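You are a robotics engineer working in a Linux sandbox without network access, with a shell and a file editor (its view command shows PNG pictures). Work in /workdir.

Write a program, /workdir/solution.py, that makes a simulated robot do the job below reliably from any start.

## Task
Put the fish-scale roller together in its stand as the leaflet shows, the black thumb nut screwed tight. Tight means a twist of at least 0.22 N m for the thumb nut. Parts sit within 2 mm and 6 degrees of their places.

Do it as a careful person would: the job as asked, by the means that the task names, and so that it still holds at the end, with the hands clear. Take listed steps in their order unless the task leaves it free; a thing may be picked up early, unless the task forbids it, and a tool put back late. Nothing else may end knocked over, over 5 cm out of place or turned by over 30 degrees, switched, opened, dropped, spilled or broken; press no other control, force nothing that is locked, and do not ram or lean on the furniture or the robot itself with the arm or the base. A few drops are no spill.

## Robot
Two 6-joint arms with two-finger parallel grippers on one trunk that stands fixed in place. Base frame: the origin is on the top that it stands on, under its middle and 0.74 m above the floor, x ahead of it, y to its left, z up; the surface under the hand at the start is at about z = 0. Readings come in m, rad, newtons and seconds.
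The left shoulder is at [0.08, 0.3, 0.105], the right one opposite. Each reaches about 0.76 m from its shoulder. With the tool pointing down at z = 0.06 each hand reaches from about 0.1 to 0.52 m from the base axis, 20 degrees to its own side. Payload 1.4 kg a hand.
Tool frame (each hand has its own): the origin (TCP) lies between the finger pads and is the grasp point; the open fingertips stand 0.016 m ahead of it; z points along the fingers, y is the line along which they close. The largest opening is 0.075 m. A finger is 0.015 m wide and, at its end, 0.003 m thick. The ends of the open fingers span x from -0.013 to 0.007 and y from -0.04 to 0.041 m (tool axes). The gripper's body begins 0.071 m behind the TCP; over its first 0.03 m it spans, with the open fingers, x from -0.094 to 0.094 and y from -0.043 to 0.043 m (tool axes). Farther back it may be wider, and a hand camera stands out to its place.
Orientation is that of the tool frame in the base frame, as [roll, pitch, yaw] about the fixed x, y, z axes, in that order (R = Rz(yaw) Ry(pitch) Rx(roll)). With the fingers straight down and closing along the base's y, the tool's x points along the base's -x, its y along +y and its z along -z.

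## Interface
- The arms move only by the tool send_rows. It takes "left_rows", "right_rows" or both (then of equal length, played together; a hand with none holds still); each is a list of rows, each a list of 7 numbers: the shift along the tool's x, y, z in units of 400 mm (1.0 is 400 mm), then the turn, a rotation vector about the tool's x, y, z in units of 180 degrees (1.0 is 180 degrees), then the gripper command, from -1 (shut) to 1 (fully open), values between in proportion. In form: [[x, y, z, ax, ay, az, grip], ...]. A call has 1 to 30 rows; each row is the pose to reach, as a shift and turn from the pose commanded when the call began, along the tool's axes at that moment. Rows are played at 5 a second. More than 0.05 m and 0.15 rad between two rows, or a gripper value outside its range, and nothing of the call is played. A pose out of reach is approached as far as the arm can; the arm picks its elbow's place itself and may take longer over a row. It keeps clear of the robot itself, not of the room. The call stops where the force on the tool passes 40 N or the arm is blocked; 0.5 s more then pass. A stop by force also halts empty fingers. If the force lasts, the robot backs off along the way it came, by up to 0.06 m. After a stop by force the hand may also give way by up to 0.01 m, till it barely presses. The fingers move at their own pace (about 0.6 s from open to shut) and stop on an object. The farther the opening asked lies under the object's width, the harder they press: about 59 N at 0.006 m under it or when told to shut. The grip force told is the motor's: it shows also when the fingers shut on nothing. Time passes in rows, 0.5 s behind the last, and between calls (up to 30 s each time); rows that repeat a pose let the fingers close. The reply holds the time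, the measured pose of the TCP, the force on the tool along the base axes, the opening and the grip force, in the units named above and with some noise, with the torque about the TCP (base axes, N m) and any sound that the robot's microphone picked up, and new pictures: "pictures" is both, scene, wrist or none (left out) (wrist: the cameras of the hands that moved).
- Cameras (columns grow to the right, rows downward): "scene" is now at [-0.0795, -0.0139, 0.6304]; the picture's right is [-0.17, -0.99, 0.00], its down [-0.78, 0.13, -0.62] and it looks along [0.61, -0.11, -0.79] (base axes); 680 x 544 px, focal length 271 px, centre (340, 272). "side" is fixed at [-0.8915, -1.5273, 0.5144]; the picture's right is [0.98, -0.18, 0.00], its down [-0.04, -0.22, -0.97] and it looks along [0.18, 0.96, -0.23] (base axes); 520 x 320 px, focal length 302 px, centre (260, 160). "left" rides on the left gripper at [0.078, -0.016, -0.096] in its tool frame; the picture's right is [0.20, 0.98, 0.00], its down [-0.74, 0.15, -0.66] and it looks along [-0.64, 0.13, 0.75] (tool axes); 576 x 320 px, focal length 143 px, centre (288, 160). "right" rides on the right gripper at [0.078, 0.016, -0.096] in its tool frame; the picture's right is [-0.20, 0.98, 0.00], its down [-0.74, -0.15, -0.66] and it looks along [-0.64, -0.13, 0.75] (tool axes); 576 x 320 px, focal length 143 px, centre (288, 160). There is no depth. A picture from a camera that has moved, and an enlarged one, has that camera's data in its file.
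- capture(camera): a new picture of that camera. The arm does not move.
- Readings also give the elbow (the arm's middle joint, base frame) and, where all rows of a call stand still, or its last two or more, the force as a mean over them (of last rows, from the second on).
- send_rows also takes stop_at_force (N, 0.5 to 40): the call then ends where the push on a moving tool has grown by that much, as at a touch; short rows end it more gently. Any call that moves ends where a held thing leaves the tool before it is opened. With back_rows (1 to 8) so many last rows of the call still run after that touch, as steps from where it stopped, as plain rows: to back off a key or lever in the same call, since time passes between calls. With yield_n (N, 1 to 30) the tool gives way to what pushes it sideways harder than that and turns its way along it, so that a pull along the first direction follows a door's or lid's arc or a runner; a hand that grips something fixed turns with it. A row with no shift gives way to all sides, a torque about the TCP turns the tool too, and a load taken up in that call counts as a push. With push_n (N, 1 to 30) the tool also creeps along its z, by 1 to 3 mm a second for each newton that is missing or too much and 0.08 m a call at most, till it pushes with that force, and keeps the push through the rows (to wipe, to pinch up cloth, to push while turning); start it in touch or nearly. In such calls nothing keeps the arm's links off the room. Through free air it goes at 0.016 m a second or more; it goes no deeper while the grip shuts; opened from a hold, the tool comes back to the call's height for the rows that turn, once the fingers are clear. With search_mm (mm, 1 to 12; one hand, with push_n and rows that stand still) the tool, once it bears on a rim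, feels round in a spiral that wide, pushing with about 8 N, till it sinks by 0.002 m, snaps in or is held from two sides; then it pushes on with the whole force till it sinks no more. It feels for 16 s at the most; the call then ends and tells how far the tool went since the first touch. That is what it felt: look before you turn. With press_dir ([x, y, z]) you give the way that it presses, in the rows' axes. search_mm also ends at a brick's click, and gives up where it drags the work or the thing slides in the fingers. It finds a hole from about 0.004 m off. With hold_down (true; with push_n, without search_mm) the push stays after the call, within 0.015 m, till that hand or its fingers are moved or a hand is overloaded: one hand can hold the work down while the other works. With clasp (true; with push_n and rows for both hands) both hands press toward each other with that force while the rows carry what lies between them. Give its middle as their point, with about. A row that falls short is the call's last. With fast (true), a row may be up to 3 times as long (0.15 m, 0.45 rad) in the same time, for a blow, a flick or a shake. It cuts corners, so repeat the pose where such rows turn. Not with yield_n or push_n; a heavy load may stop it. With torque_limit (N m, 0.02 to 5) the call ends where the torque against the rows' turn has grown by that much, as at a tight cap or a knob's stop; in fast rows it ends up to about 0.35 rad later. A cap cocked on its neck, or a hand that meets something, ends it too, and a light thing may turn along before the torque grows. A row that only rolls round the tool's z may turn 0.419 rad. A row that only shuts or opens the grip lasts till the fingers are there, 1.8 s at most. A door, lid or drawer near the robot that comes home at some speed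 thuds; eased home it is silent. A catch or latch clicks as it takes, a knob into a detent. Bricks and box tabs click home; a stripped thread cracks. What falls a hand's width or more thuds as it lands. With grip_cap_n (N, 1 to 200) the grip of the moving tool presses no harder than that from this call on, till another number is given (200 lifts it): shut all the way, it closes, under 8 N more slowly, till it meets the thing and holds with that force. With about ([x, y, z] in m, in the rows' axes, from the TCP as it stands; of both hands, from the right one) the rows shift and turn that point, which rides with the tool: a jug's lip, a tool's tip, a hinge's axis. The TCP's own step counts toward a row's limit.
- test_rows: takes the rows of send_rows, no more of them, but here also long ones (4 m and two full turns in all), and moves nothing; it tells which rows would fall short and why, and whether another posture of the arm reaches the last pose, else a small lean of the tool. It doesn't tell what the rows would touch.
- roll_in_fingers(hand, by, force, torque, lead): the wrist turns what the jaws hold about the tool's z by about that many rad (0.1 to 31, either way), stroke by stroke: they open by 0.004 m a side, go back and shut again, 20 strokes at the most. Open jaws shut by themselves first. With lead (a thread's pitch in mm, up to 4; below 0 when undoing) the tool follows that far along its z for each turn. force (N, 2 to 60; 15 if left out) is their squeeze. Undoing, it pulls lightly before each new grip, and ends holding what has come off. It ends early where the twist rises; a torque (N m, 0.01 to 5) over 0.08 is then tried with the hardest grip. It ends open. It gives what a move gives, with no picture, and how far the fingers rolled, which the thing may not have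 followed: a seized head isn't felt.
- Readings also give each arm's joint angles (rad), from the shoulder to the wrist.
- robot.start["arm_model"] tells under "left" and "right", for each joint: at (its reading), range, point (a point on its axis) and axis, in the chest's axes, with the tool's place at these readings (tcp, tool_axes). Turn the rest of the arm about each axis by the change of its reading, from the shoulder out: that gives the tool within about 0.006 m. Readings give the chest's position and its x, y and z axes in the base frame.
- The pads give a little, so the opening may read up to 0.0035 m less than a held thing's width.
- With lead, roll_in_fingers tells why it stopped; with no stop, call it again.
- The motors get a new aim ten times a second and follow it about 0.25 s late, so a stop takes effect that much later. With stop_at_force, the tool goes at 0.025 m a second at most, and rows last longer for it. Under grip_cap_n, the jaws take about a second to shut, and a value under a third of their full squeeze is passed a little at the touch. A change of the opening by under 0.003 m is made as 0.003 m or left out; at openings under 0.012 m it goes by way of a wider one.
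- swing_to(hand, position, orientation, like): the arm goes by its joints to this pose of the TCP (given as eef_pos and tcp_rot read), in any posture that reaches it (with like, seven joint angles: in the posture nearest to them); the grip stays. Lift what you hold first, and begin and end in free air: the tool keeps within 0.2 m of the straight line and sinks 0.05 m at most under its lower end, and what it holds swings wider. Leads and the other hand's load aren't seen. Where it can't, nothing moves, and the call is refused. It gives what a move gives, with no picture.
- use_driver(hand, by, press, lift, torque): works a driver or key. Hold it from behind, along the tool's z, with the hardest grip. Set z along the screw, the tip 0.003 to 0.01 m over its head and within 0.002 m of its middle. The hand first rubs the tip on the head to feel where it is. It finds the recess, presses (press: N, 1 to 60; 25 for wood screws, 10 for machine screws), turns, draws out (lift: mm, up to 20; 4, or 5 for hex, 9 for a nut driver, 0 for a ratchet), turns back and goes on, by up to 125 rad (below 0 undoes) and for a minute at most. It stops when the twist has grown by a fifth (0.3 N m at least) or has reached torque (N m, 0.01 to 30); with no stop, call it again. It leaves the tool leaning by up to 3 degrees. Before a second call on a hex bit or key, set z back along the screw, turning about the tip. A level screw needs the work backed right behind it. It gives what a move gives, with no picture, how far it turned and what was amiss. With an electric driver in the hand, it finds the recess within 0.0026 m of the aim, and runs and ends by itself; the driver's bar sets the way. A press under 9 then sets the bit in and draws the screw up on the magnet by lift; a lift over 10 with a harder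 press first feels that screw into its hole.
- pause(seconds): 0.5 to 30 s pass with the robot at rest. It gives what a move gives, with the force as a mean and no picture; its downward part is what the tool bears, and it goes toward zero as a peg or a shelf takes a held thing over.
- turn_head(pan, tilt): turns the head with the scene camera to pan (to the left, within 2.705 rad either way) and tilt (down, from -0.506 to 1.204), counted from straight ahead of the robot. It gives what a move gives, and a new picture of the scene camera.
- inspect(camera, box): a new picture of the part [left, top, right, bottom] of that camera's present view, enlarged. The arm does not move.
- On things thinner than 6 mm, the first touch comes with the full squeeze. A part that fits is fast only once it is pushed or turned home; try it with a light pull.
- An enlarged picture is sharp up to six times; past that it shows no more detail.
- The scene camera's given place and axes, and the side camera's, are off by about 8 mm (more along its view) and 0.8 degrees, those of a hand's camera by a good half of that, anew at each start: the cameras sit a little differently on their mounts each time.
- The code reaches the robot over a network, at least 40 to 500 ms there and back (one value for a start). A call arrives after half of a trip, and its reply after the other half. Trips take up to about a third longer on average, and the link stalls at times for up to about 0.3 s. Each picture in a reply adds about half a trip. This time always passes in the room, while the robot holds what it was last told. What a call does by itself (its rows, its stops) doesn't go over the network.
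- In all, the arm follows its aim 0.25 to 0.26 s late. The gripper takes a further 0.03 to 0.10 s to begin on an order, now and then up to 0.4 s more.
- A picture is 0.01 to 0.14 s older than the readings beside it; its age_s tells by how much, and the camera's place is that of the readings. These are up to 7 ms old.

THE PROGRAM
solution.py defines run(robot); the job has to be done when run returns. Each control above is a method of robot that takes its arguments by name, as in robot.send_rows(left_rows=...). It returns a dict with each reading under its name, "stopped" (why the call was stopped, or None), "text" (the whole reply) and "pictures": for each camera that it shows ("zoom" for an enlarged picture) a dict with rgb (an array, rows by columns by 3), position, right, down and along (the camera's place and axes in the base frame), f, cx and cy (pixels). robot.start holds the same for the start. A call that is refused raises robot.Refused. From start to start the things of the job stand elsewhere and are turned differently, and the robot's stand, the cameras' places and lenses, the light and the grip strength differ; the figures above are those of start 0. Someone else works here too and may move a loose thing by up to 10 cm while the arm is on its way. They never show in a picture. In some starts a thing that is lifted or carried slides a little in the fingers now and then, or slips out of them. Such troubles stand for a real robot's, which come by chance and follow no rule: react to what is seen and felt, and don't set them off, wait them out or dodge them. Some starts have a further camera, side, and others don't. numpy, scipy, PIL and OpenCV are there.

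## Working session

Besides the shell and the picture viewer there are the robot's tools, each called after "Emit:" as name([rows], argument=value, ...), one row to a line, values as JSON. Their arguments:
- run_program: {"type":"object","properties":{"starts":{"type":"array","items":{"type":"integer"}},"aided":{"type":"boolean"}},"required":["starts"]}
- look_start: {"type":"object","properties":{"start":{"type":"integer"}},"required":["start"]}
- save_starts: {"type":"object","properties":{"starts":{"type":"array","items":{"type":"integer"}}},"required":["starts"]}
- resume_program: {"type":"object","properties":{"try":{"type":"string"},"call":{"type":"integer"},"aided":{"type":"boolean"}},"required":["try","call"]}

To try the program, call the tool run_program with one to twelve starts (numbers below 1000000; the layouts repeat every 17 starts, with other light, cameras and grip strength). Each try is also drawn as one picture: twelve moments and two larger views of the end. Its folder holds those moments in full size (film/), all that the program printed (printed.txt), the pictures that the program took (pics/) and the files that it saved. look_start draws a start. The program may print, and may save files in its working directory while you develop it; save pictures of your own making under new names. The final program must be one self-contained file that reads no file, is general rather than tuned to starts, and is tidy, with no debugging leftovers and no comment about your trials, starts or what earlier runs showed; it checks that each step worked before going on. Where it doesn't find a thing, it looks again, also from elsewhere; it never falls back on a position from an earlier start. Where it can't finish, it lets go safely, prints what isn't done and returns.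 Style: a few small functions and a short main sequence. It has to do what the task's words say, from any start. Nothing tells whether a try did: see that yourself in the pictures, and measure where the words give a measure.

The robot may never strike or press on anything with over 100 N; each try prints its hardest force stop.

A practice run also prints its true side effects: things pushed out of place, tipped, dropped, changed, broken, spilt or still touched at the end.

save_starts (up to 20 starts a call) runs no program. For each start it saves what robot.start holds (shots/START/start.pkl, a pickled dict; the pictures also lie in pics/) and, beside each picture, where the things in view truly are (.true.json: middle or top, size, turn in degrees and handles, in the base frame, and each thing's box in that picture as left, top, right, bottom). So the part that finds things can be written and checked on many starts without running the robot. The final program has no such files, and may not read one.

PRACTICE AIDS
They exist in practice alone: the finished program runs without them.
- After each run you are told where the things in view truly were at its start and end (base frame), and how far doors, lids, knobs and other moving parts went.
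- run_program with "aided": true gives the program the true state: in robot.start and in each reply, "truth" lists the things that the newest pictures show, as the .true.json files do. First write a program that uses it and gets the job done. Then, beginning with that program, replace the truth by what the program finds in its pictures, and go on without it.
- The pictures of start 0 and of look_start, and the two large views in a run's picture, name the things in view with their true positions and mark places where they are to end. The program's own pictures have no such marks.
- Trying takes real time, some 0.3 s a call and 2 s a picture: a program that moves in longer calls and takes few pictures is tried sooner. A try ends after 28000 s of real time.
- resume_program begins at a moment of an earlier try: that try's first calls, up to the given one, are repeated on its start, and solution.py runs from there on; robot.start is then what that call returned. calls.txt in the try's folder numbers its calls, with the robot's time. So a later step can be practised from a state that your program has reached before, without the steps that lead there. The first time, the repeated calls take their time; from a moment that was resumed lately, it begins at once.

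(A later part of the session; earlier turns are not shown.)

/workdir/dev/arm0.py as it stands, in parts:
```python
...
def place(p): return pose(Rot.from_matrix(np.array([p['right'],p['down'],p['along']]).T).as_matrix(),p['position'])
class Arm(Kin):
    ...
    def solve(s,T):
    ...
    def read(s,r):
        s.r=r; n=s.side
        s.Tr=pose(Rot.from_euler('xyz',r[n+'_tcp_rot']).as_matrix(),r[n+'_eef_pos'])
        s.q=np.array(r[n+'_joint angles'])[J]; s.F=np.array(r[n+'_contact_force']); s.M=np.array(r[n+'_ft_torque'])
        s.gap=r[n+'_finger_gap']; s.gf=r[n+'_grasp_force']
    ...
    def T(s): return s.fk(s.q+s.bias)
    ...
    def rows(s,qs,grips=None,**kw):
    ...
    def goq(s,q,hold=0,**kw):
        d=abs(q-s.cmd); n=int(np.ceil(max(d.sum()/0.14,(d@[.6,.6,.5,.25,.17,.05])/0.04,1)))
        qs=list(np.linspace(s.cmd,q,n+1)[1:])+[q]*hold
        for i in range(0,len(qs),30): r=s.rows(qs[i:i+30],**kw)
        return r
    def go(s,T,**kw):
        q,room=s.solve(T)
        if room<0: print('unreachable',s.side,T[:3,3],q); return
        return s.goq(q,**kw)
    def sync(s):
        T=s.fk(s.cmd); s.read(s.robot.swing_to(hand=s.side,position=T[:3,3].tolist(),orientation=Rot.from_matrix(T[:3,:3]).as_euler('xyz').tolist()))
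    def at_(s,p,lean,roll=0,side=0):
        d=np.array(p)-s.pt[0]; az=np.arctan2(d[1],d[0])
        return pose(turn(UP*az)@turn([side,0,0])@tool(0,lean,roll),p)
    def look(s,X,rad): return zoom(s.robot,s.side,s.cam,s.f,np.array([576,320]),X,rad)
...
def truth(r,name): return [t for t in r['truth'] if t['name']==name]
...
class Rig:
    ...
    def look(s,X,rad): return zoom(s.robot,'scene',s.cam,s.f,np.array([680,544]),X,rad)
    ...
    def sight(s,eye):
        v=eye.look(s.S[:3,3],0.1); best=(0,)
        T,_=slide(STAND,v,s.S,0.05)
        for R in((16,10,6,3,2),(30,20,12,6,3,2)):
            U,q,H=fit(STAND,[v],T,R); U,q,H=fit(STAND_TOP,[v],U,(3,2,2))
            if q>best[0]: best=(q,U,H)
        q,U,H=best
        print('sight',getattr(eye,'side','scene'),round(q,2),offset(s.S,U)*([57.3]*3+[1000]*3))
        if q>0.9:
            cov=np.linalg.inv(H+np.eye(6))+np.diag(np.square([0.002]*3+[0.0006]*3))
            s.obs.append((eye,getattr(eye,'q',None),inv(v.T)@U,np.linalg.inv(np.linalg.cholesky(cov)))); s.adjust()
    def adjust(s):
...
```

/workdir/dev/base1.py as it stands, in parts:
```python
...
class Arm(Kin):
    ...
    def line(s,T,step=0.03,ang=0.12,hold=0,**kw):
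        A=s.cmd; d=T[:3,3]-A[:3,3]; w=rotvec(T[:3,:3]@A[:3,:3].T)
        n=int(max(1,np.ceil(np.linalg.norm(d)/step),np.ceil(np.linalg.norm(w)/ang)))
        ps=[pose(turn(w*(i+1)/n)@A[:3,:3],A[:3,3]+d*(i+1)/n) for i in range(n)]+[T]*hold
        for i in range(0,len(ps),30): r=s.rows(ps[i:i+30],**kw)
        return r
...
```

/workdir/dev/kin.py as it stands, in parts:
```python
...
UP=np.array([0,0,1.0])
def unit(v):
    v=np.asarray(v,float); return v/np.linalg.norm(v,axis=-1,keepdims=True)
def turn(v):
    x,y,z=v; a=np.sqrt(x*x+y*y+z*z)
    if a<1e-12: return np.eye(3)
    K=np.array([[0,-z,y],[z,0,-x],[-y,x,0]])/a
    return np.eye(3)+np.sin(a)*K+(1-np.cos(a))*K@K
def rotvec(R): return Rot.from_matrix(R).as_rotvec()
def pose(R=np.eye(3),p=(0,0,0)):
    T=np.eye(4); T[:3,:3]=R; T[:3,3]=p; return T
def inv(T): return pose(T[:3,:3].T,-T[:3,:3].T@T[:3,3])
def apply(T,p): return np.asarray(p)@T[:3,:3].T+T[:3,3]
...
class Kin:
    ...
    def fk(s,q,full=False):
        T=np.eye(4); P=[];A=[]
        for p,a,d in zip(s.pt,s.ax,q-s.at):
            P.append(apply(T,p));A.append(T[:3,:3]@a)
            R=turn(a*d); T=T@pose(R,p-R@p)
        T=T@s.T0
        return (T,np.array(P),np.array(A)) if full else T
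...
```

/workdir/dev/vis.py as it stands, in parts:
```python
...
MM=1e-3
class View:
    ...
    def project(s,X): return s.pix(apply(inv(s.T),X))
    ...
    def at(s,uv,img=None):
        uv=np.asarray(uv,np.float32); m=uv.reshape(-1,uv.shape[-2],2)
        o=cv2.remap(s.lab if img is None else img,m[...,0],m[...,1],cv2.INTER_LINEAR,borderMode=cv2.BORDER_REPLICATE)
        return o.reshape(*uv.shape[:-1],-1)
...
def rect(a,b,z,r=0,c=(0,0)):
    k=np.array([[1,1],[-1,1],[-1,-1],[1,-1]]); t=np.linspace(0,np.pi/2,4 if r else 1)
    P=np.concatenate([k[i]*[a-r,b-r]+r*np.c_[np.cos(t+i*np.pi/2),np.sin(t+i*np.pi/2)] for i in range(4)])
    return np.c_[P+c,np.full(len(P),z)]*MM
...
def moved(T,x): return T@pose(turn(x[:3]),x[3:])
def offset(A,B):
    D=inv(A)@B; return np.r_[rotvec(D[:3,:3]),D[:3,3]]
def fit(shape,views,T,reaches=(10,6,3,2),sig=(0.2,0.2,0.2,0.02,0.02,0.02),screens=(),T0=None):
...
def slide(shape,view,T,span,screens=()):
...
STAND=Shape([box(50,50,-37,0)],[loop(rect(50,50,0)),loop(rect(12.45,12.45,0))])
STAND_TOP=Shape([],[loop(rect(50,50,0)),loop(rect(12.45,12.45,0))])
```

Emit:
run_program(starts=[3,7,16], aided=true)

```text
start 3: the program ran to its end; ended at 175 s after 95 calls; force stops 0; side effects: none; picture: runs/005_start3/film.png
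truly, at the start (base frame, m): roller stand middle [0.221, 0.172, 0.023], turned -23.0 degrees; roller handle middle [0.566, 0.039, 0.016], turned 13.0 degrees; stitch disc middle [0.388, -0.12, 0.022], turned -77.0 degrees; narrow spacer middle [0.301, -0.032, 0.023], turned -77.0 degrees; scale drum middle [0.24, -0.245, 0.02], turned -5.0 degrees; wide spacer middle [0.293, -0.2, 0.02], turned 100.0 degrees; stitch disc middle [0.364, -0.017, 0.022], turned -77.0 degrees; thumb nut middle [0.131, -0.034, 0.01], turned -49.0 degrees; leaflet middle [0.58, 0.273, 0.133], turned -79.0 degrees; roller pan middle [0.358, -0.08, 0.016], turned -77.0 degrees; sprinkles jar middle [0.379, -0.568, 0.035], turned -82.0 degrees; pond cake middle [0.41, 0.25, -0.221], turned -77.0 degrees; garnish pan middle [0.482, -0.062, -0.247], turned -77.0 degrees
truly, at the end (base frame, m): roller stand middle [0.221, 0.172, 0.023], turned -23.0 degrees; roller handle middle [0.566, 0.039, 0.016], turned 13.0 degrees; stitch disc middle [0.388, -0.12, 0.022], turned -77.0 degrees; narrow spacer middle [0.301, -0.032, 0.023], turned -77.0 degrees; scale drum middle [0.24, -0.245, 0.02], turned -5.0 degrees; wide spacer middle [0.293, -0.2, 0.02], turned 100.0 degrees; stitch disc middle [0.364, -0.017, 0.022], turned -77.0 degrees; thumb nut middle [0.131, -0.034, 0.01], turned -49.0 degrees; sprinkles jar middle [0.379, -0.568, 0.035], turned -82.0 degrees; roller pan middle [0.358, -0.08, 0.016], turned -77.0 degrees; leaflet middle [0.58, 0.273, 0.133], turned -79.0 degrees
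rr [-1.3   0.01  1.57] e [-4.93 10.35 -1.75  0.34 -2.22 -0.32] lag [-4.93 10.35 -1.75  0.34 -2.22 -0.32]
  settle 1 1 err [ 0.6   0.57 -2.84] e [ 2.07 -8.65 -3.75  0.34 -2.22 -0.32] lag [-2.87  1.69 -5.49  0.67 -4.43 -0.64]
  settle 1 2 err [ 0.47  0.39 -2.84] e [ 1.07 -8.65 -3.75  0.34 -2.22 -0.32] lag [-1.8  -6.96 -9.24  1.01 -6.65 -0.96]
  settle 1 3 err [-0.24  0.48  0.17] e [ 1.07  3.35 -1.75  0.34 -0.22 -0.32] lag [ -0.74  -3.61 -10.98   1.35  -6.86  -1.29]
  settle 1 4 err [-0.53  0.09  0.18] e [-0.93  3.35 -1.75  0.34 -0.22 -1.32] lag [ -1.67  -0.26 -12.73   1.69  -7.08  -2.61]
  settle 1 5 err [-0.12 -0.19  0.37] e [-0.93  1.35  0.25  0.34 -0.22 -1.32] lag [ -2.61   1.08 -12.48   2.02  -7.29  -3.93]
  settle 1 6 err [ 0.72 -0.58  1.66] e [ 2.07  0.35  5.25  0.34  2.78 -1.32] lag [-0.54  1.43 -7.22  2.36 -4.51 -5.25]
  settle 2 0 err [-0.04 -1.39 -2.58] e [-6.69 -2.62 -8.87  6.43 -0.22  1.67] lag [-6.69 -2.62 -8.87  6.43 -0.22  1.67]
  settle 2 1 err [0.06 0.79 0.57] e [ 4.31 -0.62  3.13 -3.57  0.78 -0.33] lag [-2.37 -3.23 -5.75  2.86  0.56  1.33]
  settle 2 2 err [0.38 0.42 0.67] e [ 2.31 -0.62  3.13 -1.57 -0.22  1.67] lag [-0.06 -3.85 -2.62  1.29  0.34  3.  ]
  settle 2 3 err [ 0.   -0.13  0.68] e [-0.69 -0.62  3.13 -1.57 -0.22 -0.33] lag [-0.74 -4.47  0.51 -0.28  0.12  2.67]
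  settle 2 4 err [0.38 0.42 0.67] e [ 2.31 -0.62  3.13 -1.57 -0.22  1.67] lag [ 1.57 -5.09  3.63 -1.85 -0.1   4.34]
  settle 2 5 err [ 0.   -0.13  0.68] e [-0.69 -0.62  3.13 -1.57 -0.22 -0.33] lag [ 0.88 -5.7   6.76 -3.43 -0.32  4.  ]
  settle 2 6 err [ 0.   -0.13  0.68] e [-0.69 -0.62  3.13 -1.57 -0.22 -0.33] lag [ 0.2  -6.32  9.89 -5.   -0.54  3.67]
  settle 3 0 err [-1.91  1.51  2.1 ] e [-0.53 10.    2.18 -7.24 -2.22 -5.33] lag [-0.53 10.    2.18 -7.24 -2.22 -5.33]
  settle 3 1 err [ 0.44  0.34 -0.77] e [ 2.47 -4.    0.18 -1.24 -0.22 -0.33] lag [ 1.94  6.    2.35 -8.48 -2.44 -5.65]
  settle 3 2 err [ 0.05 -0.15 -0.77] e [-0.53 -4.    0.18 -1.24 -0.22 -0.33] lag [ 1.41  2.    2.53 -9.71 -2.65 -5.98]
  settle 3 3 err [ 0.51 -0.72 -0.61] e [-0.53 -4.    0.18  1.76  0.78 -0.33] lag [ 0.88 -2.    2.7  -7.95 -1.87 -6.3 ]
  settle 3 4 err [ 0.64 -0.56 -0.61] e [ 0.47 -4.    0.18  1.76  0.78 -0.33] lag [ 1.36 -6.    2.88 -6.19 -1.09 -6.63]
  settle 3 5 err [ 0.62 -0.59 -0.61] e [-0.53 -4.    0.18  1.76 -0.22 -0.33] lag [  0.83 -10.     3.06  -4.43  -1.31  -6.96]
  settle 3 6 err [ 0.16 -0.34  0.34] e [-0.53  1.    0.18  1.76  0.78  1.67] lag [ 0.3  -9.    3.23 -2.66 -0.52 -5.28]

start 7: the program crashed; ended at 161 s after 71 calls; force stops 0; side effects: none; picture: runs/005_start7/film.png
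truly, at the start (base frame, m): roller stand middle [0.223, 0.312, 0.023], turned -105.0 degrees; roller handle middle [0.553, -0.165, 0.016], turned -87.0 degrees; stitch disc middle [0.349, -0.136, 0.022], turned -90.0 degrees; narrow spacer middle [0.284, -0.031, 0.023], turned -90.0 degrees; scale drum middle [0.267, -0.14, 0.021], turned -111.0 degrees; wide spacer middle [0.129, -0.084, 0.008], turned -107.0 degrees; stitch disc middle [0.349, -0.031, 0.022], turned -90.0 degrees; thumb nut middle [0.272, -0.221, 0.014], turned 138.0 degrees; leaflet middle [0.607, 0.191, 0.133], turned -88.0 degrees; roller pan middle [0.329, -0.091, 0.016], turned -90.0 degrees; sprinkles jar middle [0.24, -0.571, 0.035], turned -95.0 degrees; garnish pan middle [0.454, -0.101, -0.247], turned -90.0 degrees
truly, at the end (base frame, m): roller stand middle [0.223, 0.312, 0.023], turned -105.0 degrees; roller handle middle [0.553, -0.165, 0.016], turned -87.0 degrees; stitch disc middle [0.349, -0.136, 0.022], turned -90.0 degrees; narrow spacer middle [0.284, -0.031, 0.023], turned -90.0 degrees; scale drum middle [0.267, -0.14, 0.021], turned -111.0 degrees; wide spacer middle [0.129, -0.084, 0.008], turned -107.0 degrees; stitch disc middle [0.349, -0.031, 0.022], turned -90.0 degrees; thumb nut middle [0.272, -0.221, 0.014], turned 138.0 degrees; sprinkles jar middle [0.24, -0.571, 0.035], turned -95.0 degrees; leaflet middle [0.607, 0.191, 0.133], turned -88.0 degrees; roller pan middle [0.329, -0.091, 0.016], turned -90.0 degrees
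sight scene 0.83 [  0.     0.05   0.34   0.69 -14.39  16.85]
sight left 1.0 [ 2.45  1.87  0.44 -6.41 11.81  3.69]
sight left 0.76 [ 5.5   0.77 -0.4   2.94 -8.3  -0.61]
sight left 1.0 [ 0.48  0.43  0.13 -4.28 -0.27 -2.44]
sight left 1.0 [-0.42  0.2  -0.48  1.39 -3.45 -0.36]
sight left 1.0 [-0.39 -0.39 -0.07  1.89  0.62  2.01]
sight left 0.99 [-0.28 -0.18  0.27 -0.35  0.42  0.63]
sight left 0.99 [-0.82 -0.25 -0.04  0.79 -0.39 -1.06]
sight right 1.0 [ -1.46  -4.65  -1.06  32.47  34.83 -11.29]
sight right 0.98 [-0.67 -0.31  0.02 -7.11  1.9   3.82]
sight right 1.0 [-0.37  0.06  0.5   1.21  2.15 -0.56]
sight right 1.0 [-0.44 -0.23 -0.35 -0.15  1.   -3.7 ]
sight right 1.0 [ 0.25 -0.32 -0.16 -0.8   3.77 -2.15]
sight right 1.0 [-0.33 -0.14  0.11  1.06  1.16  0.28]
cost 83.13023583389224 12 stand [208.93 317.35  45.  ] [  -0.     -0.   -101.49] [0.223, 0.312, 0.023] -105.0
left [-3.56 -0.06  0.59  2.96 -1.87 -0.22] [-0.73  0.44  0.24] [ 3.1  -2.22 -3.69]
right [ 3.65  0.4  -0.01 -4.92  0.21 -1.95] [-0.17 -0.11 -0.23] [-0.2  -3.19  7.72]
scene [-0.  0.  0.] [0. 0. 0.]
[0, 1, 0] -0.05559048904685948
[0, -1, 0] 0.4787529007801685
[1, 0, 0] 0.3789112413348019
[-1, 0, 0] 0.531628750468579
  settle 0 0 err [ 10.93 -35.47 -16.82] e [-527.46 -294.09   71.07 -156.33 -421.63 -323.98] lag [-527.46 -294.09   71.07 -156.33 -421.63 -323.98]
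Traceback (most recent call last):
  File "solution.py", line 285, in run
    q,_=L.solve(L.at_(g.S[:3,3]+[dx,dy,0.16+dz],0.4)); L.goq(q); settle(L,q,i)
                                                                 ~~~~~~^^^^^^^
  File "solution.py", line 262, in settle
    A.rows([A.cmd+e])
    ~~~~~~^^^^^^^^^^^
  File "solution.py", line 188, in rows
    r=s.robot.send_rows(**{s.side+'_rows':[[float(x) for x in row] for row in rows]},**kw)
Refused: row 1 steps farther than a row can; nothing moved

start 16: the program ran to its end; ended at 174 s after 94 calls; force stops 0; side effects: none; picture: runs/005_start16/film.png
truly, at the start (base frame, m): roller stand middle [0.241, 0.12, 0.023], turned 55.0 degrees; roller handle middle [0.503, -0.119, 0.016], turned -4.0 degrees; stitch disc middle [0.297, -0.183, 0.022], turned -94.0 degrees; narrow spacer middle [0.239, -0.074, 0.023], turned -94.0 degrees; scale drum middle [0.078, -0.106, 0.013], turned 179.0 degrees; wide spacer middle [0.231, -0.13, 0.016], turned 113.0 degrees; stitch disc middle [0.304, -0.078, 0.022], turned -94.0 degrees; thumb nut middle [0.111, -0.037, 0.014], turned -30.0 degrees; roller pan middle [0.28, -0.137, 0.016], turned -94.0 degrees; leaflet middle [0.583, 0.113, 0.133], turned -93.0 degrees; sprinkles jar middle [0.157, -0.622, 0.035], turned -99.0 degrees
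truly, at the end (base frame, m): roller stand middle [0.241, 0.12, 0.023], turned 55.0 degrees; roller handle middle [0.503, -0.119, 0.016], turned -4.0 degrees; stitch disc middle [0.297, -0.183, 0.022], turned -94.0 degrees; narrow spacer middle [0.239, -0.074, 0.023], turned -94.0 degrees; scale drum middle [0.078, -0.106, 0.013], turned 179.0 degrees; wide spacer middle [0.231, -0.13, 0.016], turned 113.0 degrees; stitch disc middle [0.304, -0.078, 0.022], turned -94.0 degrees; thumb nut middle [0.111, -0.037, 0.014], turned -30.0 degrees; sprinkles jar middle [0.157, -0.622, 0.035], turned -99.0 degrees; roller pan middle [0.28, -0.137, 0.016], turned -94.0 degrees; leaflet middle [0.583, 0.113, 0.133], turned -93.0 degrees
7  6.92 -9.94 -1.43  2.42] lag [-4.02 11.37  6.92 -9.94 -1.43  2.42]
  settle 1 1 err [-0.12  0.68  0.22] e [-0.02 -0.63  1.92 -3.94 -2.43  0.42] lag [ -4.04  10.73   8.83 -13.88  -3.86   2.85]
  settle 1 2 err [-0.12  0.68  0.22] e [-0.02 -0.63  1.92 -3.94 -2.43  0.42] lag [ -4.06  10.1   10.75 -17.82  -6.29   3.27]
  settle 1 3 err [ 0.76 -0.15 -1.14] e [-0.02 -6.63  1.92 -0.94 -2.43  0.42] lag [ -4.08   3.47  12.66 -18.76  -8.73   3.69]
  settle 1 4 err [ 1.38 -0.79 -2.76] e [-0.02 -6.63 -5.08  8.06 -2.43 -0.58] lag [ -4.1   -3.16   7.58 -10.7  -11.16   3.12]
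  settle 1 5 err [ 0.91 -0.75 -1.77] e [ 2.98 -0.63 -7.08 10.06  4.57  0.42] lag [-1.12 -3.8   0.5  -0.64 -6.59  3.54]
  settle 1 6 err [ 0.5 -1.1 -1.5] e [-0.02  0.37 -7.08 10.06  2.57 -0.58] lag [-1.15 -3.43 -6.59  9.42 -4.02  2.97]
  settle 2 0 err [ 0.43 -1.88 -5.09] e [ -4.11  -6.54 -14.91  11.79   0.58   0.44] lag [ -4.11  -6.54 -14.91  11.79   0.58   0.44]
  settle 2 1 err [-0.03  0.22  0.86] e [ 0.89  0.46  3.09 -2.21  0.58  0.44] lag [ -3.22  -6.08 -11.82   9.59   1.15   0.88]
  settle 2 2 err [-0.59  0.74  1.19] e [ 0.89  4.46  1.09 -2.21  0.58  0.44] lag [ -2.33  -1.63 -10.73   7.38   1.73   1.33]
  settle 2 3 err [-0.72  0.19  1.76] e [-1.11  4.46  3.09 -2.21  0.58  0.44] lag [-3.44  2.83 -7.64  5.18  2.3   1.77]
  settle 2 4 err [-0.59  0.74  1.19] e [ 0.89  4.46  1.09 -2.21  0.58  0.44] lag [-2.55  7.29 -6.55  2.97  2.88  2.21]
  settle 2 5 err [-0.05  0.19  0.88] e [-1.11  0.46  3.09 -2.21 -2.42 -0.56] lag [-3.66  7.75 -3.46  0.77  0.46  1.65]
  settle 2 6 err [ 0.21 -0.06  0.18] e [ 0.89 -2.54  3.09 -2.21  0.58 -0.56] lag [-2.77  5.21 -0.37 -1.44  1.03  1.09]
  settle 3 0 err [-0.07  0.84  2.41] e [ 1.55  0.49  9.4  -8.55 -1.43 -2.57] lag [ 1.55  0.49  9.4  -8.55 -1.43 -2.57]
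  settle 3 1 err [-0.07  0.09 -0.56] e [-0.45  0.49 -2.6   1.45 -1.43 -2.57] lag [ 1.1   0.98  6.8  -7.1  -2.86 -5.14]
  settle 3 2 err [-0.07  0.09 -0.56] e [-0.45  0.49 -2.6   1.45 -1.43 -2.57] lag [ 0.65  1.47  4.21 -5.65 -4.29 -7.71]
  settle 3 3 err [-0.07  0.09 -0.56] e [-0.45  0.49 -2.6   1.45 -1.43 -2.57] lag [  0.21   1.96   1.61  -4.19  -5.71 -10.28]
  settle 3 4 err [ 0.12 -0.03 -1.04] e [-0.45 -1.51 -2.6   1.45  0.57  6.43] lag [-0.24  0.45 -0.99 -2.74 -5.14 -3.85]
  settle 3 5 err [-0.08  0.06 -0.56] e [-0.45  0.49 -2.6   1.45  0.57  4.43] lag [-0.69  0.93 -3.59 -1.29 -4.57  0.58]
  settle 3 6 err [-0.08  0.06 -0.56] e [-0.45  0.49 -2.6   1.45  0.57  4.43] lag [-1.14  1.42 -6.18  0.16 -4.    5.01]
```

```bash
cd /workdir/dev; for s in 3 16; do grep -E "^(cost|left|right|scene|sight scene|STOP|\[)" ../runs/005_start$s/printed.txt; done; grep STOP ../runs/005_start7/printed.txt; cat > t6.py <<'EOF'
from vis import *
import pickle
from PIL import Image
L=pickle.load(open('../runs/005_start16/log.pkl','rb'))
tiles=[]
for l in L:
    if l['tag']!='side': continue
    v=View(l['p'],l['C']); T=l['T']; ax=l['axis']
    a=np.arange(-110,110,0.33)*MM; b=np.arange(-190,30,0.33)*MM
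    A,B=np.meshgrid(a,b); Z=np.zeros_like(A)
    X=np.stack([A,Z,B],-1) if ax[1] else np.stack([Z,A,B],-1)
    im=v.at(v.project(apply(T,X)),v.rgb); im=(255*(im/255.)**0.6).astype(np.uint8).copy()
    for k in range(-100,101,20):
        x=int((k+110)/0.33); cv2.line(im,(x,0),(x,999),(255,0,0) if k==0 else (255,255,0),1); cv2.putText(im,str(k),(x+2,12),0,0.4,(255,0,0))
    for k in range(-180,30,20):
        y=int((k+190)/0.33); cv2.line(im,(0,y),(999,y),(255,0,0) if k==0 else (255,255,0),1); cv2.putText(im,str(k),(2,y-2),0,0.4,(255,0,0))
    cv2.putText(im,str(ax),(300,650),0,0.6,(0,0,255)); tiles.append(im); print(ax,apply(inv(T),v.T[:3,3]))
Image.fromarray(np.hstack(tiles)).save('../pics/a.png')
EOF
python3 t6.py
```

```text
sight scene 1.0 [  0.36   0.07   0.52   8.98  14.08 -10.51]
cost 56.66247759310843 14 stand [226.14 178.28  45.  ] [  0.     0.   -21.44] [0.221, 0.172, 0.023] -23.0
left [-1.66  0.46  0.06 -0.14  1.03 -1.31] [-0.49 -0.03  0.13] [ -1.03   1.82 -11.57]
right [ 1.86  0.36 -0.15 -3.9   0.93  1.07] [-0.08 -0.33 -0.32] [ 2.28  4.03 -7.36]
scene [-0.03 -0.26 -1.02] [  4.65  -2.   -12.62]
[0, 1, 0] -0.13987587981959004
[0, -1, 0] 0.4905655982834971
[1, 0, 0] 0.3668781349021393
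[-1, 0, 0] 0.5421689262858582
sight scene 1.0 [ 0.76 -0.41 -0.06  6.37  4.34 -1.65]
cost 83.48130925547854 13 stand [249.21 121.47  45.  ] [ 0.    0.   56.87] [0.241, 0.12, 0.023] 55.0
left [-2.93  0.24  0.5  -0.55 -2.73  1.76] [-0.32  0.37  0.03] [ 3.21 -0.22  1.91]
right [ 1.53  0.22 -0.03 -4.26  1.45 -0.92] [-0.2  -0.21 -0.24] [-0.58 -6.09  2.01]
scene [ 0.47 -0.24 -1.98] [ 8.62 -6.16  3.26]
[0, 1, 0] -0.11109761019600795
[0, -1, 0] 0.5581484928030092
[1, 0, 0] 0.44043179588587633
[-1, 0, 0] 0.5583828649430105
[0, -1, 0] [-0.0045674  -0.60112971 -0.05522244]
[1, 0, 0] [ 0.60058618 -0.01124912 -0.05647879]
[-1, 0, 0] [-0.59947694 -0.00619009 -0.0505599 ]
```

View /workdir/pics/a.png

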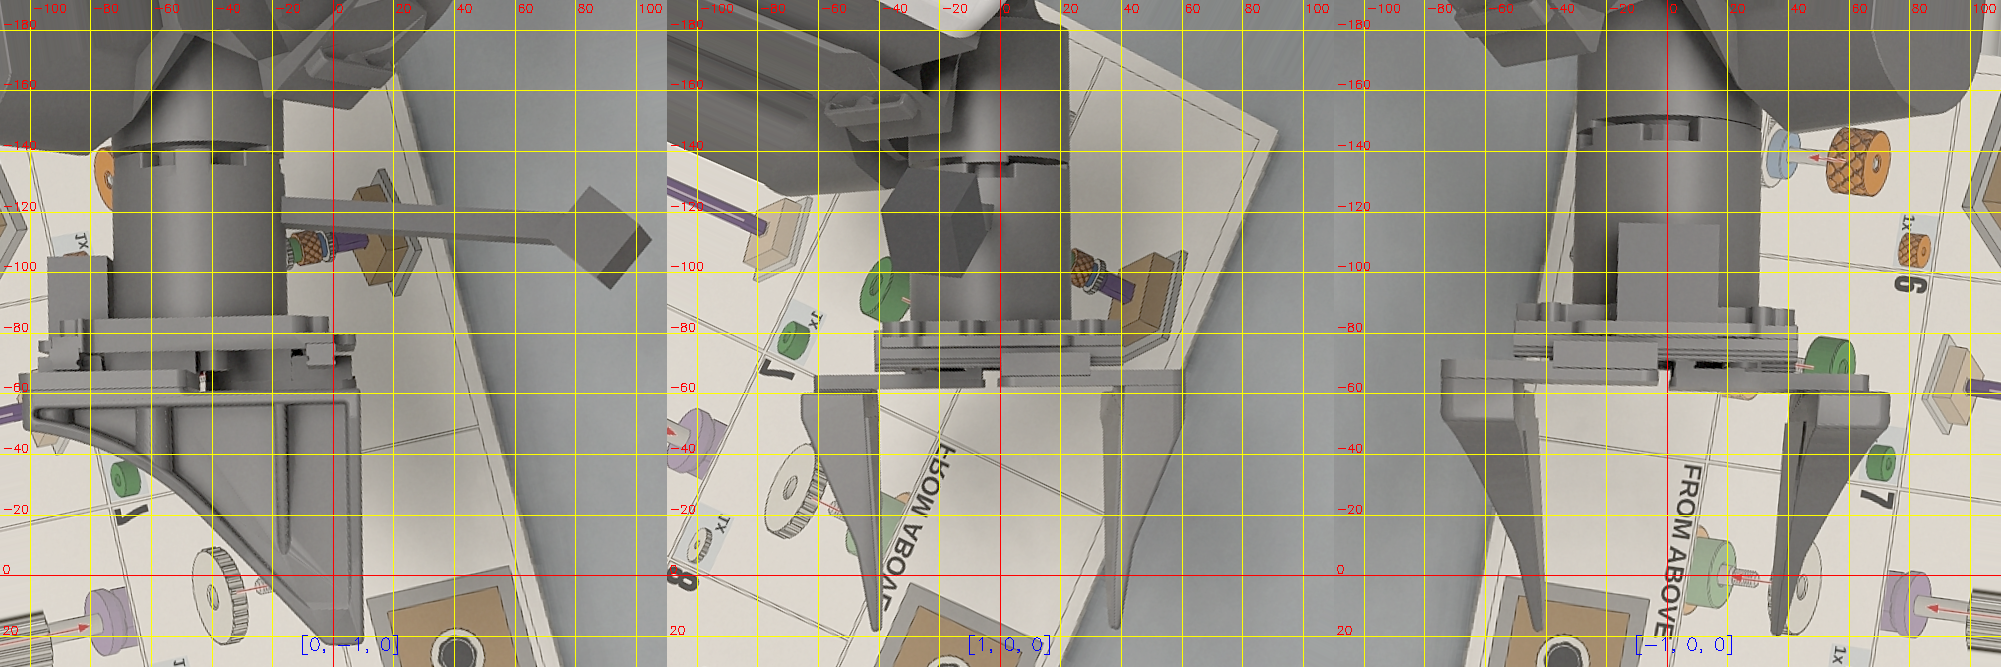

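```bash
cd /workdir/dev; cat >> arm0.py <<'EOF'
DBG=open('dbg.txt','w')
def dbg(*a): print(*a,file=DBG,flush=True)
def test(A,q):
    n=8; I=inv(A.fk(A.cmd)); rows=[]
    for x in np.linspace(A.cmd,q,n+1)[1:]:
        D=I@A.fk(x); rows.append([*(D[:3,3]/0.4),*(rotvec(D[:3,:3])/np.pi),A.grip])
    return A.robot.test_rows(**{A.side+'_rows':np.array(rows).tolist()})
EOF
sed -i "s/        print('sight'/        dbg('sight'/" arm0.py
cat > e4.py <<'EOF'
def run(robot):
    g=Rig(robot); L,R=g.L,g.R; rng=np.random.default_rng(1)
    t=truth(robot.start,'roller stand')[0]; g.S=pose(turn(UP*np.radians(t['yaw'])),[*t['centre'][:2],0.045])
    L.sync(); R.sync(); g.sight(g); data=[]
    for A in (L,R):
        if A is R: L.go(L.at_([0.2,0.5,0.2],0.35)); R.go(R.at_([0.3,-0.3,0.22],0.5))
        else: L.go(L.at_([0.3,0.25,0.2],0.35))
        k=0
        while k<26:
            if A is L: p=g.S[:3,3]+rng.uniform([-0.1,-0.15,0.06],[0.1,0.1,0.2])
            else: p=rng.uniform([0.1,-0.2,0.09],[0.35,0.15,0.24])
            if p[0]>0.38 or (p[0]>0.26 and p[1]<0.08 and p[2]<0.2) or np.hypot(p[0],p[1])<0.2: continue
            T=A.at_(p,rng.uniform(-0.3,0.9),rng.uniform(-1.5,1.5),rng.uniform(-0.5,0.5)); q,room=A.solve(T)
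            if room<0.06: continue
            Y=apply(inv(moved(T@A.mount,A.shift))@g.S,rect(55,55,0)); uv=Y[:,:2]/Y[:,2:]*A.f
            if Y[:,2].min()<0.06 or abs(uv[:,0]).max()>260 or abs(uv[:,1]).max()>145 or ((abs(uv[:,0])<110)&(uv[:,1]>-25)).any() or uv[:,0].min()*uv[:,0].max()<0 and uv[:,1].max()>-20: continue
            if unit((T@A.mount)[:3,3]-g.S[:3,3])[2]<0.45: continue
            path=[A.fk(x) for x in np.linspace(A.cmd,q,10)]
            pts=np.array([apply(P,[[0,0,0.016],[0.1,0,-0.1],[-0.1,0,-0.05]]) for P in path]).reshape(-1,3)
            if pts[:,2].min()<0.07 or ((pts[:,0]>0.36)&(pts[:,1]<0.08)&(pts[:,2]<0.19)).any() or pts[:,0].max()>0.45: continue
            r=test(A,q); dbg('test',A.side,q,{a:b for a,b in r.items() if a not in('truth','pictures') and (k==0 or a=='text')})
            if 'short' in r['text'] and not r['text'].lower().startswith('no'): 
                if rng.random()<0.97: continue
            q0=A.q.copy(); r=A.goq(q); k+=1
            if abs(A.q-q).max()>0.05: dbg('LAG',A.q-q,r['text']); A.cmd=A.q.copy(); A.sync()
            v=A.look(g.S[:3,3],0.1); best=(0,)
            T,_=slide(STAND,v,g.S,0.05)
            for RR in((16,10,6,3,2),(30,20,12,6,3,2)):
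                U,ql,H=fit(STAND,[v],T,RR); U,ql,H=fit(STAND_TOP,[v],U,(3,2,2))
                if ql>best[0]: best=(ql,U,H)
            ql,U,H=best; dbg('q',ql)
            if ql>0.9:
                data.append(dict(side=A.side,q=A.q.copy(),q0=q0,cmd=A.cmd.copy(),Sc=inv(v.T)@U,H=H,F=A.F,M=A.M,Tr=A.Tr,C=place(v.raw)))
                if k<9:
                    cov=np.linalg.inv(H+np.eye(6))+np.diag(np.square([0.002]*3+[0.0006]*3))
                    g.obs.append((A,A.q.copy(),inv(v.T)@U,np.linalg.inv(np.linalg.cholesky(cov)))); g.adjust()
    pickle.dump(dict(data=data,t=t,start={k:v for k,v in robot.start.items() if k!='pictures'},scene=g.obs[0][2:] ,head=g.head),open('log.pkl','wb'))
EOF
python3 - <<'EOF'
s=open('e4.py').read()
s=s.replace("""            if 'short' in r['text'] and not r['text'].lower().startswith('no'): 
                if rng.random()<0.97: continue
""","")
open('e4.py','w').write(s)
EOF
cat kin.py <(grep -v "^from kin" vis.py) arm0.py e4.py > ../solution.py
```

```text
(no output)
```

Emit:
run_program(starts=[3,16], aided=true)

```text
start 3: the program crashed; ended at 149 s after 90 calls; force stops 0; side effects: none; picture: runs/006_start3/film.png
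truly, at the start (base frame, m): roller stand middle [0.221, 0.172, 0.023], turned -23.0 degrees; roller handle middle [0.566, 0.039, 0.016], turned 13.0 degrees; stitch disc middle [0.388, -0.12, 0.022], turned -77.0 degrees; narrow spacer middle [0.301, -0.032, 0.023], turned -77.0 degrees; scale drum middle [0.24, -0.245, 0.02], turned -5.0 degrees; wide spacer middle [0.293, -0.2, 0.02], turned 100.0 degrees; stitch disc middle [0.364, -0.017, 0.022], turned -77.0 degrees; thumb nut middle [0.131, -0.034, 0.01], turned -49.0 degrees; leaflet middle [0.58, 0.273, 0.133], turned -79.0 degrees; roller pan middle [0.358, -0.08, 0.016], turned -77.0 degrees; sprinkles jar middle [0.379, -0.568, 0.035], turned -82.0 degrees; pond cake middle [0.41, 0.25, -0.221], turned -77.0 degrees; garnish pan middle [0.482, -0.062, -0.247], turned -77.0 degrees
truly, at the end (base frame, m): roller stand middle [0.221, 0.172, 0.023], turned -23.0 degrees; roller handle middle [0.566, 0.039, 0.016], turned 13.0 degrees; stitch disc middle [0.388, -0.12, 0.022], turned -77.0 degrees; narrow spacer middle [0.301, -0.032, 0.023], turned -77.0 degrees; scale drum middle [0.24, -0.245, 0.02], turned -5.0 degrees; wide spacer middle [0.293, -0.2, 0.02], turned 100.0 degrees; stitch disc middle [0.364, -0.017, 0.022], turned -77.0 degrees; thumb nut middle [0.131, -0.034, 0.01], turned -49.0 degrees; roller pan middle [0.358, -0.08, 0.016], turned -77.0 degrees; sprinkles jar middle [0.379, -0.568, 0.035], turned -82.0 degrees; leaflet middle [0.58, 0.273, 0.133], turned -79.0 degrees; pond cake middle [0.41, 0.25, -0.221], turned -77.0 degrees; garnish pan middle [0.482, -0.062, -0.247], turned -77.0 degrees
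Traceback (most recent call last):
  File "solution.py", line 292, in run
    if abs(A.q-q).max()>0.05: dbg('LAG',A.q-q,r['text']); A.cmd=A.q.copy(); A.sync()
                                                                            ~~~~~~^^
  File "solution.py", line 202, in sync
    T=s.fk(s.cmd); s.read(s.robot.swing_to(hand=s.side,position=T[:3,3].tolist(),orientation=Rot.from_matrix(T[:3,:3]).as_euler('xyz').tolist()))
                          ~~~~~~~~~~~~~~~~^^^^^^^^^^^^^^^^^^^^^^^^^^^^^^^^^^^^^^^^^^^^^^^^^^^^^^^^^^^^^^^^^^^^^^^^^^^^^^^^^^^^^^^^^^^^^^^^^^^^^^
Refused: it found no way there; nothing moved

start 16: the program ran to its end; ended at 314 s after 171 calls; force stops 0; side effects: none; picture: runs/006_start16/film.png
truly, at the start (base frame, m): roller stand middle [0.241, 0.12, 0.023], turned 55.0 degrees; roller handle middle [0.503, -0.119, 0.016], turned -4.0 degrees; stitch disc middle [0.297, -0.183, 0.022], turned -94.0 degrees; narrow spacer middle [0.239, -0.074, 0.023], turned -94.0 degrees; scale drum middle [0.078, -0.106, 0.013], turned 179.0 degrees; wide spacer middle [0.231, -0.13, 0.016], turned 113.0 degrees; stitch disc middle [0.304, -0.078, 0.022], turned -94.0 degrees; thumb nut middle [0.111, -0.037, 0.014], turned -30.0 degrees; roller pan middle [0.28, -0.137, 0.016], turned -94.0 degrees; leaflet middle [0.583, 0.113, 0.133], turned -93.0 degrees; sprinkles jar middle [0.157, -0.622, 0.035], turned -99.0 degrees
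truly, at the end (base frame, m): roller stand middle [0.241, 0.12, 0.023], turned 55.0 degrees; roller handle middle [0.503, -0.119, 0.016], turned -4.0 degrees; stitch disc middle [0.297, -0.183, 0.022], turned -94.0 degrees; narrow spacer middle [0.239, -0.074, 0.023], turned -94.0 degrees; scale drum middle [0.078, -0.106, 0.013], turned 179.0 degrees; wide spacer middle [0.231, -0.13, 0.016], turned 113.0 degrees; stitch disc middle [0.304, -0.078, 0.022], turned -94.0 degrees; thumb nut middle [0.111, -0.037, 0.014], turned -30.0 degrees; roller pan middle [0.28, -0.137, 0.016], turned -94.0 degrees; leaflet middle [0.583, 0.113, 0.133], turned -93.0 degrees
```

```bash
cd /workdir/runs; grep -m1 "^test" 006_start3/dbg.txt | cut -c1-600; cat 006_start3/dbg.txt 006_start16/dbg.txt | grep "^test" | sed -e "s/.*'text'://" | cut -c1-300| sort | uniq -c | sort -rn | head -8; grep -B1 LAG 006_start3/dbg.txt 006_start16/dbg.txt | cut -c1-420; grep -A22 LAG 006_start3/dbg.txt | grep -vE "^(left_|right_|chest|head)" | head; cat 006_start16/dbg.txt | grep "^q" | cut -c3-6 | tr '\n' ' '
```

```text
test left [ 0.84 -0.41  1.91  1.35  1.65  0.22] {'stopped': None, 'text': 'every row is in reach', 'every row is in reach': ''}
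     71  'every row is in reach'}
      3  'every row is in reach', 'every row is in reach': ''}
      1  "left hand would fall short: row 8 (row 8: the arm would meet the robot's body; short by 0.01 m and 0.087 rad; no clear posture reaches the last pose from here; it does with the tool turned by [-0.07, 0.175, -0.192] rad about the base axes)"}
      1  "left hand would fall short: row 8 (row 8: the arm would meet the robot's body; short by 0.002 m and 0.105 rad; no clear posture reaches the last pose from here; it does with the tool turned by [-0.122, 0.105, -0.192] rad about the base axes)"}
      1  "left hand would fall short: row 2, 3, 4, 5, 6, 7, 8 (row 2: the arm would meet the robot's body; short by 0.011 m and 0.07 rad; no clear posture reaches the last pose from here; it does with the tool turned by [-0.192, 0.105, -0.157] rad about the base axes)"}
      1  "left hand would fall short: row 2, 3, 4, 5, 6, 7, 8 (row 2: the arm would meet the robot's body; short by 0.01 m and 0.07 rad; another posture of the arm reaches the last pose)"}
006_start3/dbg.txt-test left [ 0.26 -0.98  2.39  1.14  1.   -0.72] {'text': "left hand would fall short: row 8 (row 8: the arm would meet the robot's body; short by 0.01 m and 0.087 rad; no clear posture reaches the last pose from here; it does with the tool turned by [-0.07, 0.175, -0.192] rad about the base axes)"}
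006_start3/dbg.txt:LAG [ 0.03  0.05 -0.07  0.05  0.05  0.08] t: 69.6
--
006_start3/dbg.txt-test left [ 0.04 -0.83  2.42  1.03  1.21 -0.42] {'text': "left hand would fall short: row 2, 3, 4, 5, 6, 7, 8 (row 2: the arm would meet the robot's body; short by 0.011 m and 0.07 rad; no clear posture reaches the last pose from here; it does with the tool turned by [-0.192, 0.105, -0.157] rad about the base axes)"}
006_start3/dbg.txt:LAG [ 0.22 -0.08 -0.1   0.15 -0.15 -0.2 ] t: 71.7
--
006_start3/dbg.txt-test left [-0.15 -0.92  2.43  1.07  0.87 -0.71] {'text': "left hand would fall short: row 8 (row 8: the arm would meet the robot's body; short by 0.002 m and 0.105 rad; no clear posture reaches the last pose from here; it does with the tool turned by [-0.122, 0.105, -0.192] rad about the base axes)"}
006_start3/dbg.txt:LAG [ 0.11  0.03 -0.04 -0.    0.1  -0.02] t: 145.4
--
006_start3/dbg.txt-test left [ 1.27 -0.64  2.27  1.12  2.    0.28] {'text': "left hand would fall short: row 2, 3, 4, 5, 6, 7, 8 (row 2: the arm would meet the robot's body; short by 0.01 m and 0.07 rad; another posture of the arm reaches the last pose)"}
006_start3/dbg.txt:LAG [-1.18 -0.24  0.12 -0.06 -0.93 -0.9 ] t: 148.9
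LAG [ 0.03  0.05 -0.07  0.05  0.05  0.08] t: 69.6
left hand out of reach, approached as far as the arm can: row 22 (row 22: the arm would meet the robot's body; short by 0.006 m and 0.052 rad)
left joints allow a turn about the tool's z of: [1.571, 0.0]
q 1.0
--
LAG [ 0.22 -0.08 -0.1   0.15 -0.15 -0.2 ] t: 71.7
left hand out of reach, approached as far as the arm can: row 2 (row 2: the arm would meet the robot's body; short by 0.007 m and 0.052 rad)
left joints allow a turn about the tool's z of: [1.571, 0.0]
q 1.0
--
0.98 1.0 1.0 1.0 1.0 0.99 1.0 1.0 1.0 1.0 1.0 0.99 1.0 1.0 1.0 1.0 1.0 1.0 1.0 1.0 1.0 1.0 1.0 1.0 1.0 1.0 0.99 1.0 1.0 1.0 1.0 0.99 1.0 0.99 1.0 0.99 1.0 1.0 1.0 1.0 0.99 1.0 1.0 1.0 1.0 0.99 1.0 1.0 1.0 0.99 0.99 1.0 
```

```bash
cd /workdir/dev; python3 - <<'EOF'
s=open('e4.py').read()
s=s.replace("            q0=A.q.copy();","            if 'short' in r['text']: continue\n            q0=A.q.copy();")
open('e4.py','w').write(s)
EOF
cat kin.py <(grep -v "^from kin" vis.py) arm0.py e4.py > ../solution.py
cat > t7.py <<'EOF'
from vis import *
import pickle,sys
from scipy.optimize import least_squares
np.set_printoptions(precision=2,suppress=True,linewidth=170)
def fkg(k,q,geo):
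    T=pose(turn(geo[0,:3]),geo[0,3:]+k.pt[0]-turn(geo[0,:3])@k.pt[0])
    for i,(p,a,d) in enumerate(zip(k.pt,k.ax,q-k.at)):
        R=turn(a*d); T=T@pose(R,p-R@p)
        if i<5: R=turn(geo[i+1,:3]); p=k.pt[i+1]; T=T@pose(R,p-R@p+geo[i+1,3:])
    return T@k.T0
def grav(k,q):
    T,P,Ax=k.fk(q,True)
    ms=[(1.2,(P[1]+P[2])/2,1),(1.0,(P[2]+P[3])/2,2),(0.45,P[3]*.3+P[4]*.7,3),(0.4,P[5],4),(0.8,apply(T,[-0.035,0,-0.08]),5)]
    return np.array([sum(np.cross(c-P[j],[0,0,-9.81*m])@Ax[j] for m,c,l in ms if l>=j) for j in range(6)])
for run in sys.argv[1:]:
  D=pickle.load(open(f'../runs/{run}/log.pkl','rb')); t=D['t']; S0=pose(turn(UP*np.radians(t['yaw'])),[*t['centre'][:2],0.045])
  for side in('left','right'):
    k=Kin(D['start'],side); A=[d for d in D['data'] if d['side']==side]
    M=np.mean([inv(k.fk(d['q']))@d['C'] for d in A],0); M[:3,:3]=Rot.from_matrix(M[:3,:3]).as_matrix()
    for d in A:
        d['g']=grav(k,d['q']); d['W']=np.linalg.inv(np.linalg.cholesky(np.linalg.inv(d['H'])*0.25+np.diag(np.square([0.001]*3+[0.0003]*3))))
    for mode in('','c','cb','cbs','cbg'):
      sig=np.r_[[0.05]*6,[0.008]*3,[0.005]*3,0.005,0.0003,0.0003,np.array([0,.003,.003,.01,.02,.02])*('c' in mode),[0.01*('b' in mode)]*6,[0.03*('s' in mode)]*6,np.tile([.01]*3+[.003]*3,6)*('g' in mode)]
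      act=sig>0
      def res(y,raw=False):
        x=np.zeros(len(sig)); x[act]=y*sig[act]; R=[]
        for d in A:
            dq=x[:6]+x[15:21]*d['g']+x[21:27]*np.sign(d['q']-d['q0'])+x[27:33]*(d['q']-k.at)
            C=moved(fkg(k,d['q']+dq,x[33:].reshape(6,6))@M,x[6:12]); S=moved(S0,np.r_[0,0,x[12:15],0])
            e=offset(C@d['Sc'],S); R.append(e*([57.3]*3+[1000]*3) if raw else d['W']@e)
        return (np.array(R),x) if raw else np.r_[np.concatenate(R),y]
      o=least_squares(res,np.zeros(act.sum()),method='lm'); r,x=res(o.x,True); g=np.degrees
      print(run[4:],side,mode,len(A),'cost %.0f'%o.cost,'rms',r.std(0),'off',g(x[:6]),'mnt',x[9:12]*1000,'S',x[12:15]*[57,1000,1000])
      if mode=='cb': print('       comp',g(x[15:21]),'back',g(x[21:27]))
      if mode=='cbs': print('       scale%',x[27:33]*100)
      if mode=='cbg': print('       geo',(x[33:].reshape(6,6)*([57.3]*3+[1000]*3)).round(1).tolist())
EOF
python3 t7.py 006_start16
```

```text
start16 left  26 cost 927 rms [0.31 0.24 0.19 0.83 1.13 1.2 ] off [-1.32  0.01  0.23 -0.04 -2.91  1.88] mnt [ 3.62 -1.54  1.62] S [ 0.47 -0.77 -3.74]
start16 left c 26 cost 703 rms [0.33 0.27 0.2  0.83 0.89 1.  ] off [-1.37 -0.59  1.47 -0.48 -2.97  1.69] mnt [ 3.62 -1.68  1.5 ] S [ 0.32 -0.53 -2.57]
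start16 left cb 26 cost 689 rms [0.32 0.26 0.2  0.86 0.88 0.98] off [-1.36 -0.61  1.33 -0.57 -2.96  1.69] mnt [ 3.64 -1.45  1.44] S [ 0.31 -0.53 -2.6 ]
       comp [ 0.    0.17 -0.16  0.68  0.11 -2.51] back [ 0.02  0.   -0.01  0.04  0.04 -0.06]
start16 left cbs 26 cost 566 rms [0.33 0.24 0.21 0.73 0.73 0.98] off [-1.77 -0.89  0.81 -0.89 -3.01  1.66] mnt [ 3.78 -0.24  0.11] S [ 0.21 -0.32 -1.52]
       scale% [ 1.05  0.19  0.17  1.7   6.1  -0.16]
start16 left cbg 26 cost 113 rms [0.12 0.13 0.07 0.42 0.35 0.42] off [-0.78  0.37 -2.64  0.89 -3.02  2.41] mnt [4.42 0.49 2.14] S [ 0.19 -0.06 -0.03]
       geo [[0.3, -1.5, 0.0, 0.7, 6.3, -3.8], [0.1, 0.0, 0.0, -2.2, 0.1, -3.9], [-0.0, -0.1, -0.1, 0.4, 0.1, -0.8], [-0.0, 0.0, -0.1, 0.6, 0.1, 0.9], [-0.1, 0.1, 0.2, 1.4, 0.1, 0.2], [-0.1, -0.0, 0.1, 1.3, -0.5, -0.5]]
start16 right  26 cost 1398 rms [0.28 0.27 0.19 0.84 1.41 1.77] off [ 2.19  0.08  0.33 -4.73  1.09 -0.58] mnt [-1.78 -4.63  1.34] S [2.52 3.98 0.46]
start16 right c 26 cost 818 rms [0.28 0.23 0.17 0.54 1.15 1.31] off [ 2.07 -1.41 -0.69 -4.49  1.01 -0.68] mnt [-0.87 -4.25  2.86] S [ 2.53  1.72 -0.  ]
start16 right cb 26 cost 692 rms [0.28 0.22 0.11 0.72 0.77 1.24] off [ 2.14 -1.25 -0.61 -4.7   1.06 -0.63] mnt [-0.9  -3.91  2.54] S [2.52 2.19 0.09]
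       comp [ 0.    0.13  0.25  0.03  0.14 -1.85] back [-0.11 -0.07 -0.05  0.07 -0.04 -0.01]
start16 right cbs 26 cost 636 rms [0.27 0.2  0.13 0.76 0.76 1.24] off [ 1.85 -0.75 -0.42 -4.54  1.08 -0.7 ] mnt [-1.26 -4.11  3.06] S [ 2.58  1.53 -0.05]
       scale% [ 0.58  0.67 -0.62 -0.75 -2.57 -0.08]
start16 right cbg 26 cost 235 rms [0.11 0.13 0.1  0.48 0.59 0.77] off [ 1.34  0.05 -1.44 -3.78  0.97 -0.5 ] mnt [-2.26 -3.15  1.81] S [ 0.9   0.05 -0.12]
       geo [[0.2, -1.0, 0.1, -12.7, 2.2, 0.8], [0.3, 0.0, 0.1, -1.6, 0.1, 1.0], [-0.4, -0.1, -0.4, -0.4, 0.1, -1.6], [-0.1, -0.2, -0.3, -0.7, 0.1, -0.7], [-0.0, -0.2, -0.1, 0.6, 0.1, -2.0], [-0.1, -0.2, 0.0, 0.6, 0.6, -1.2]]
```

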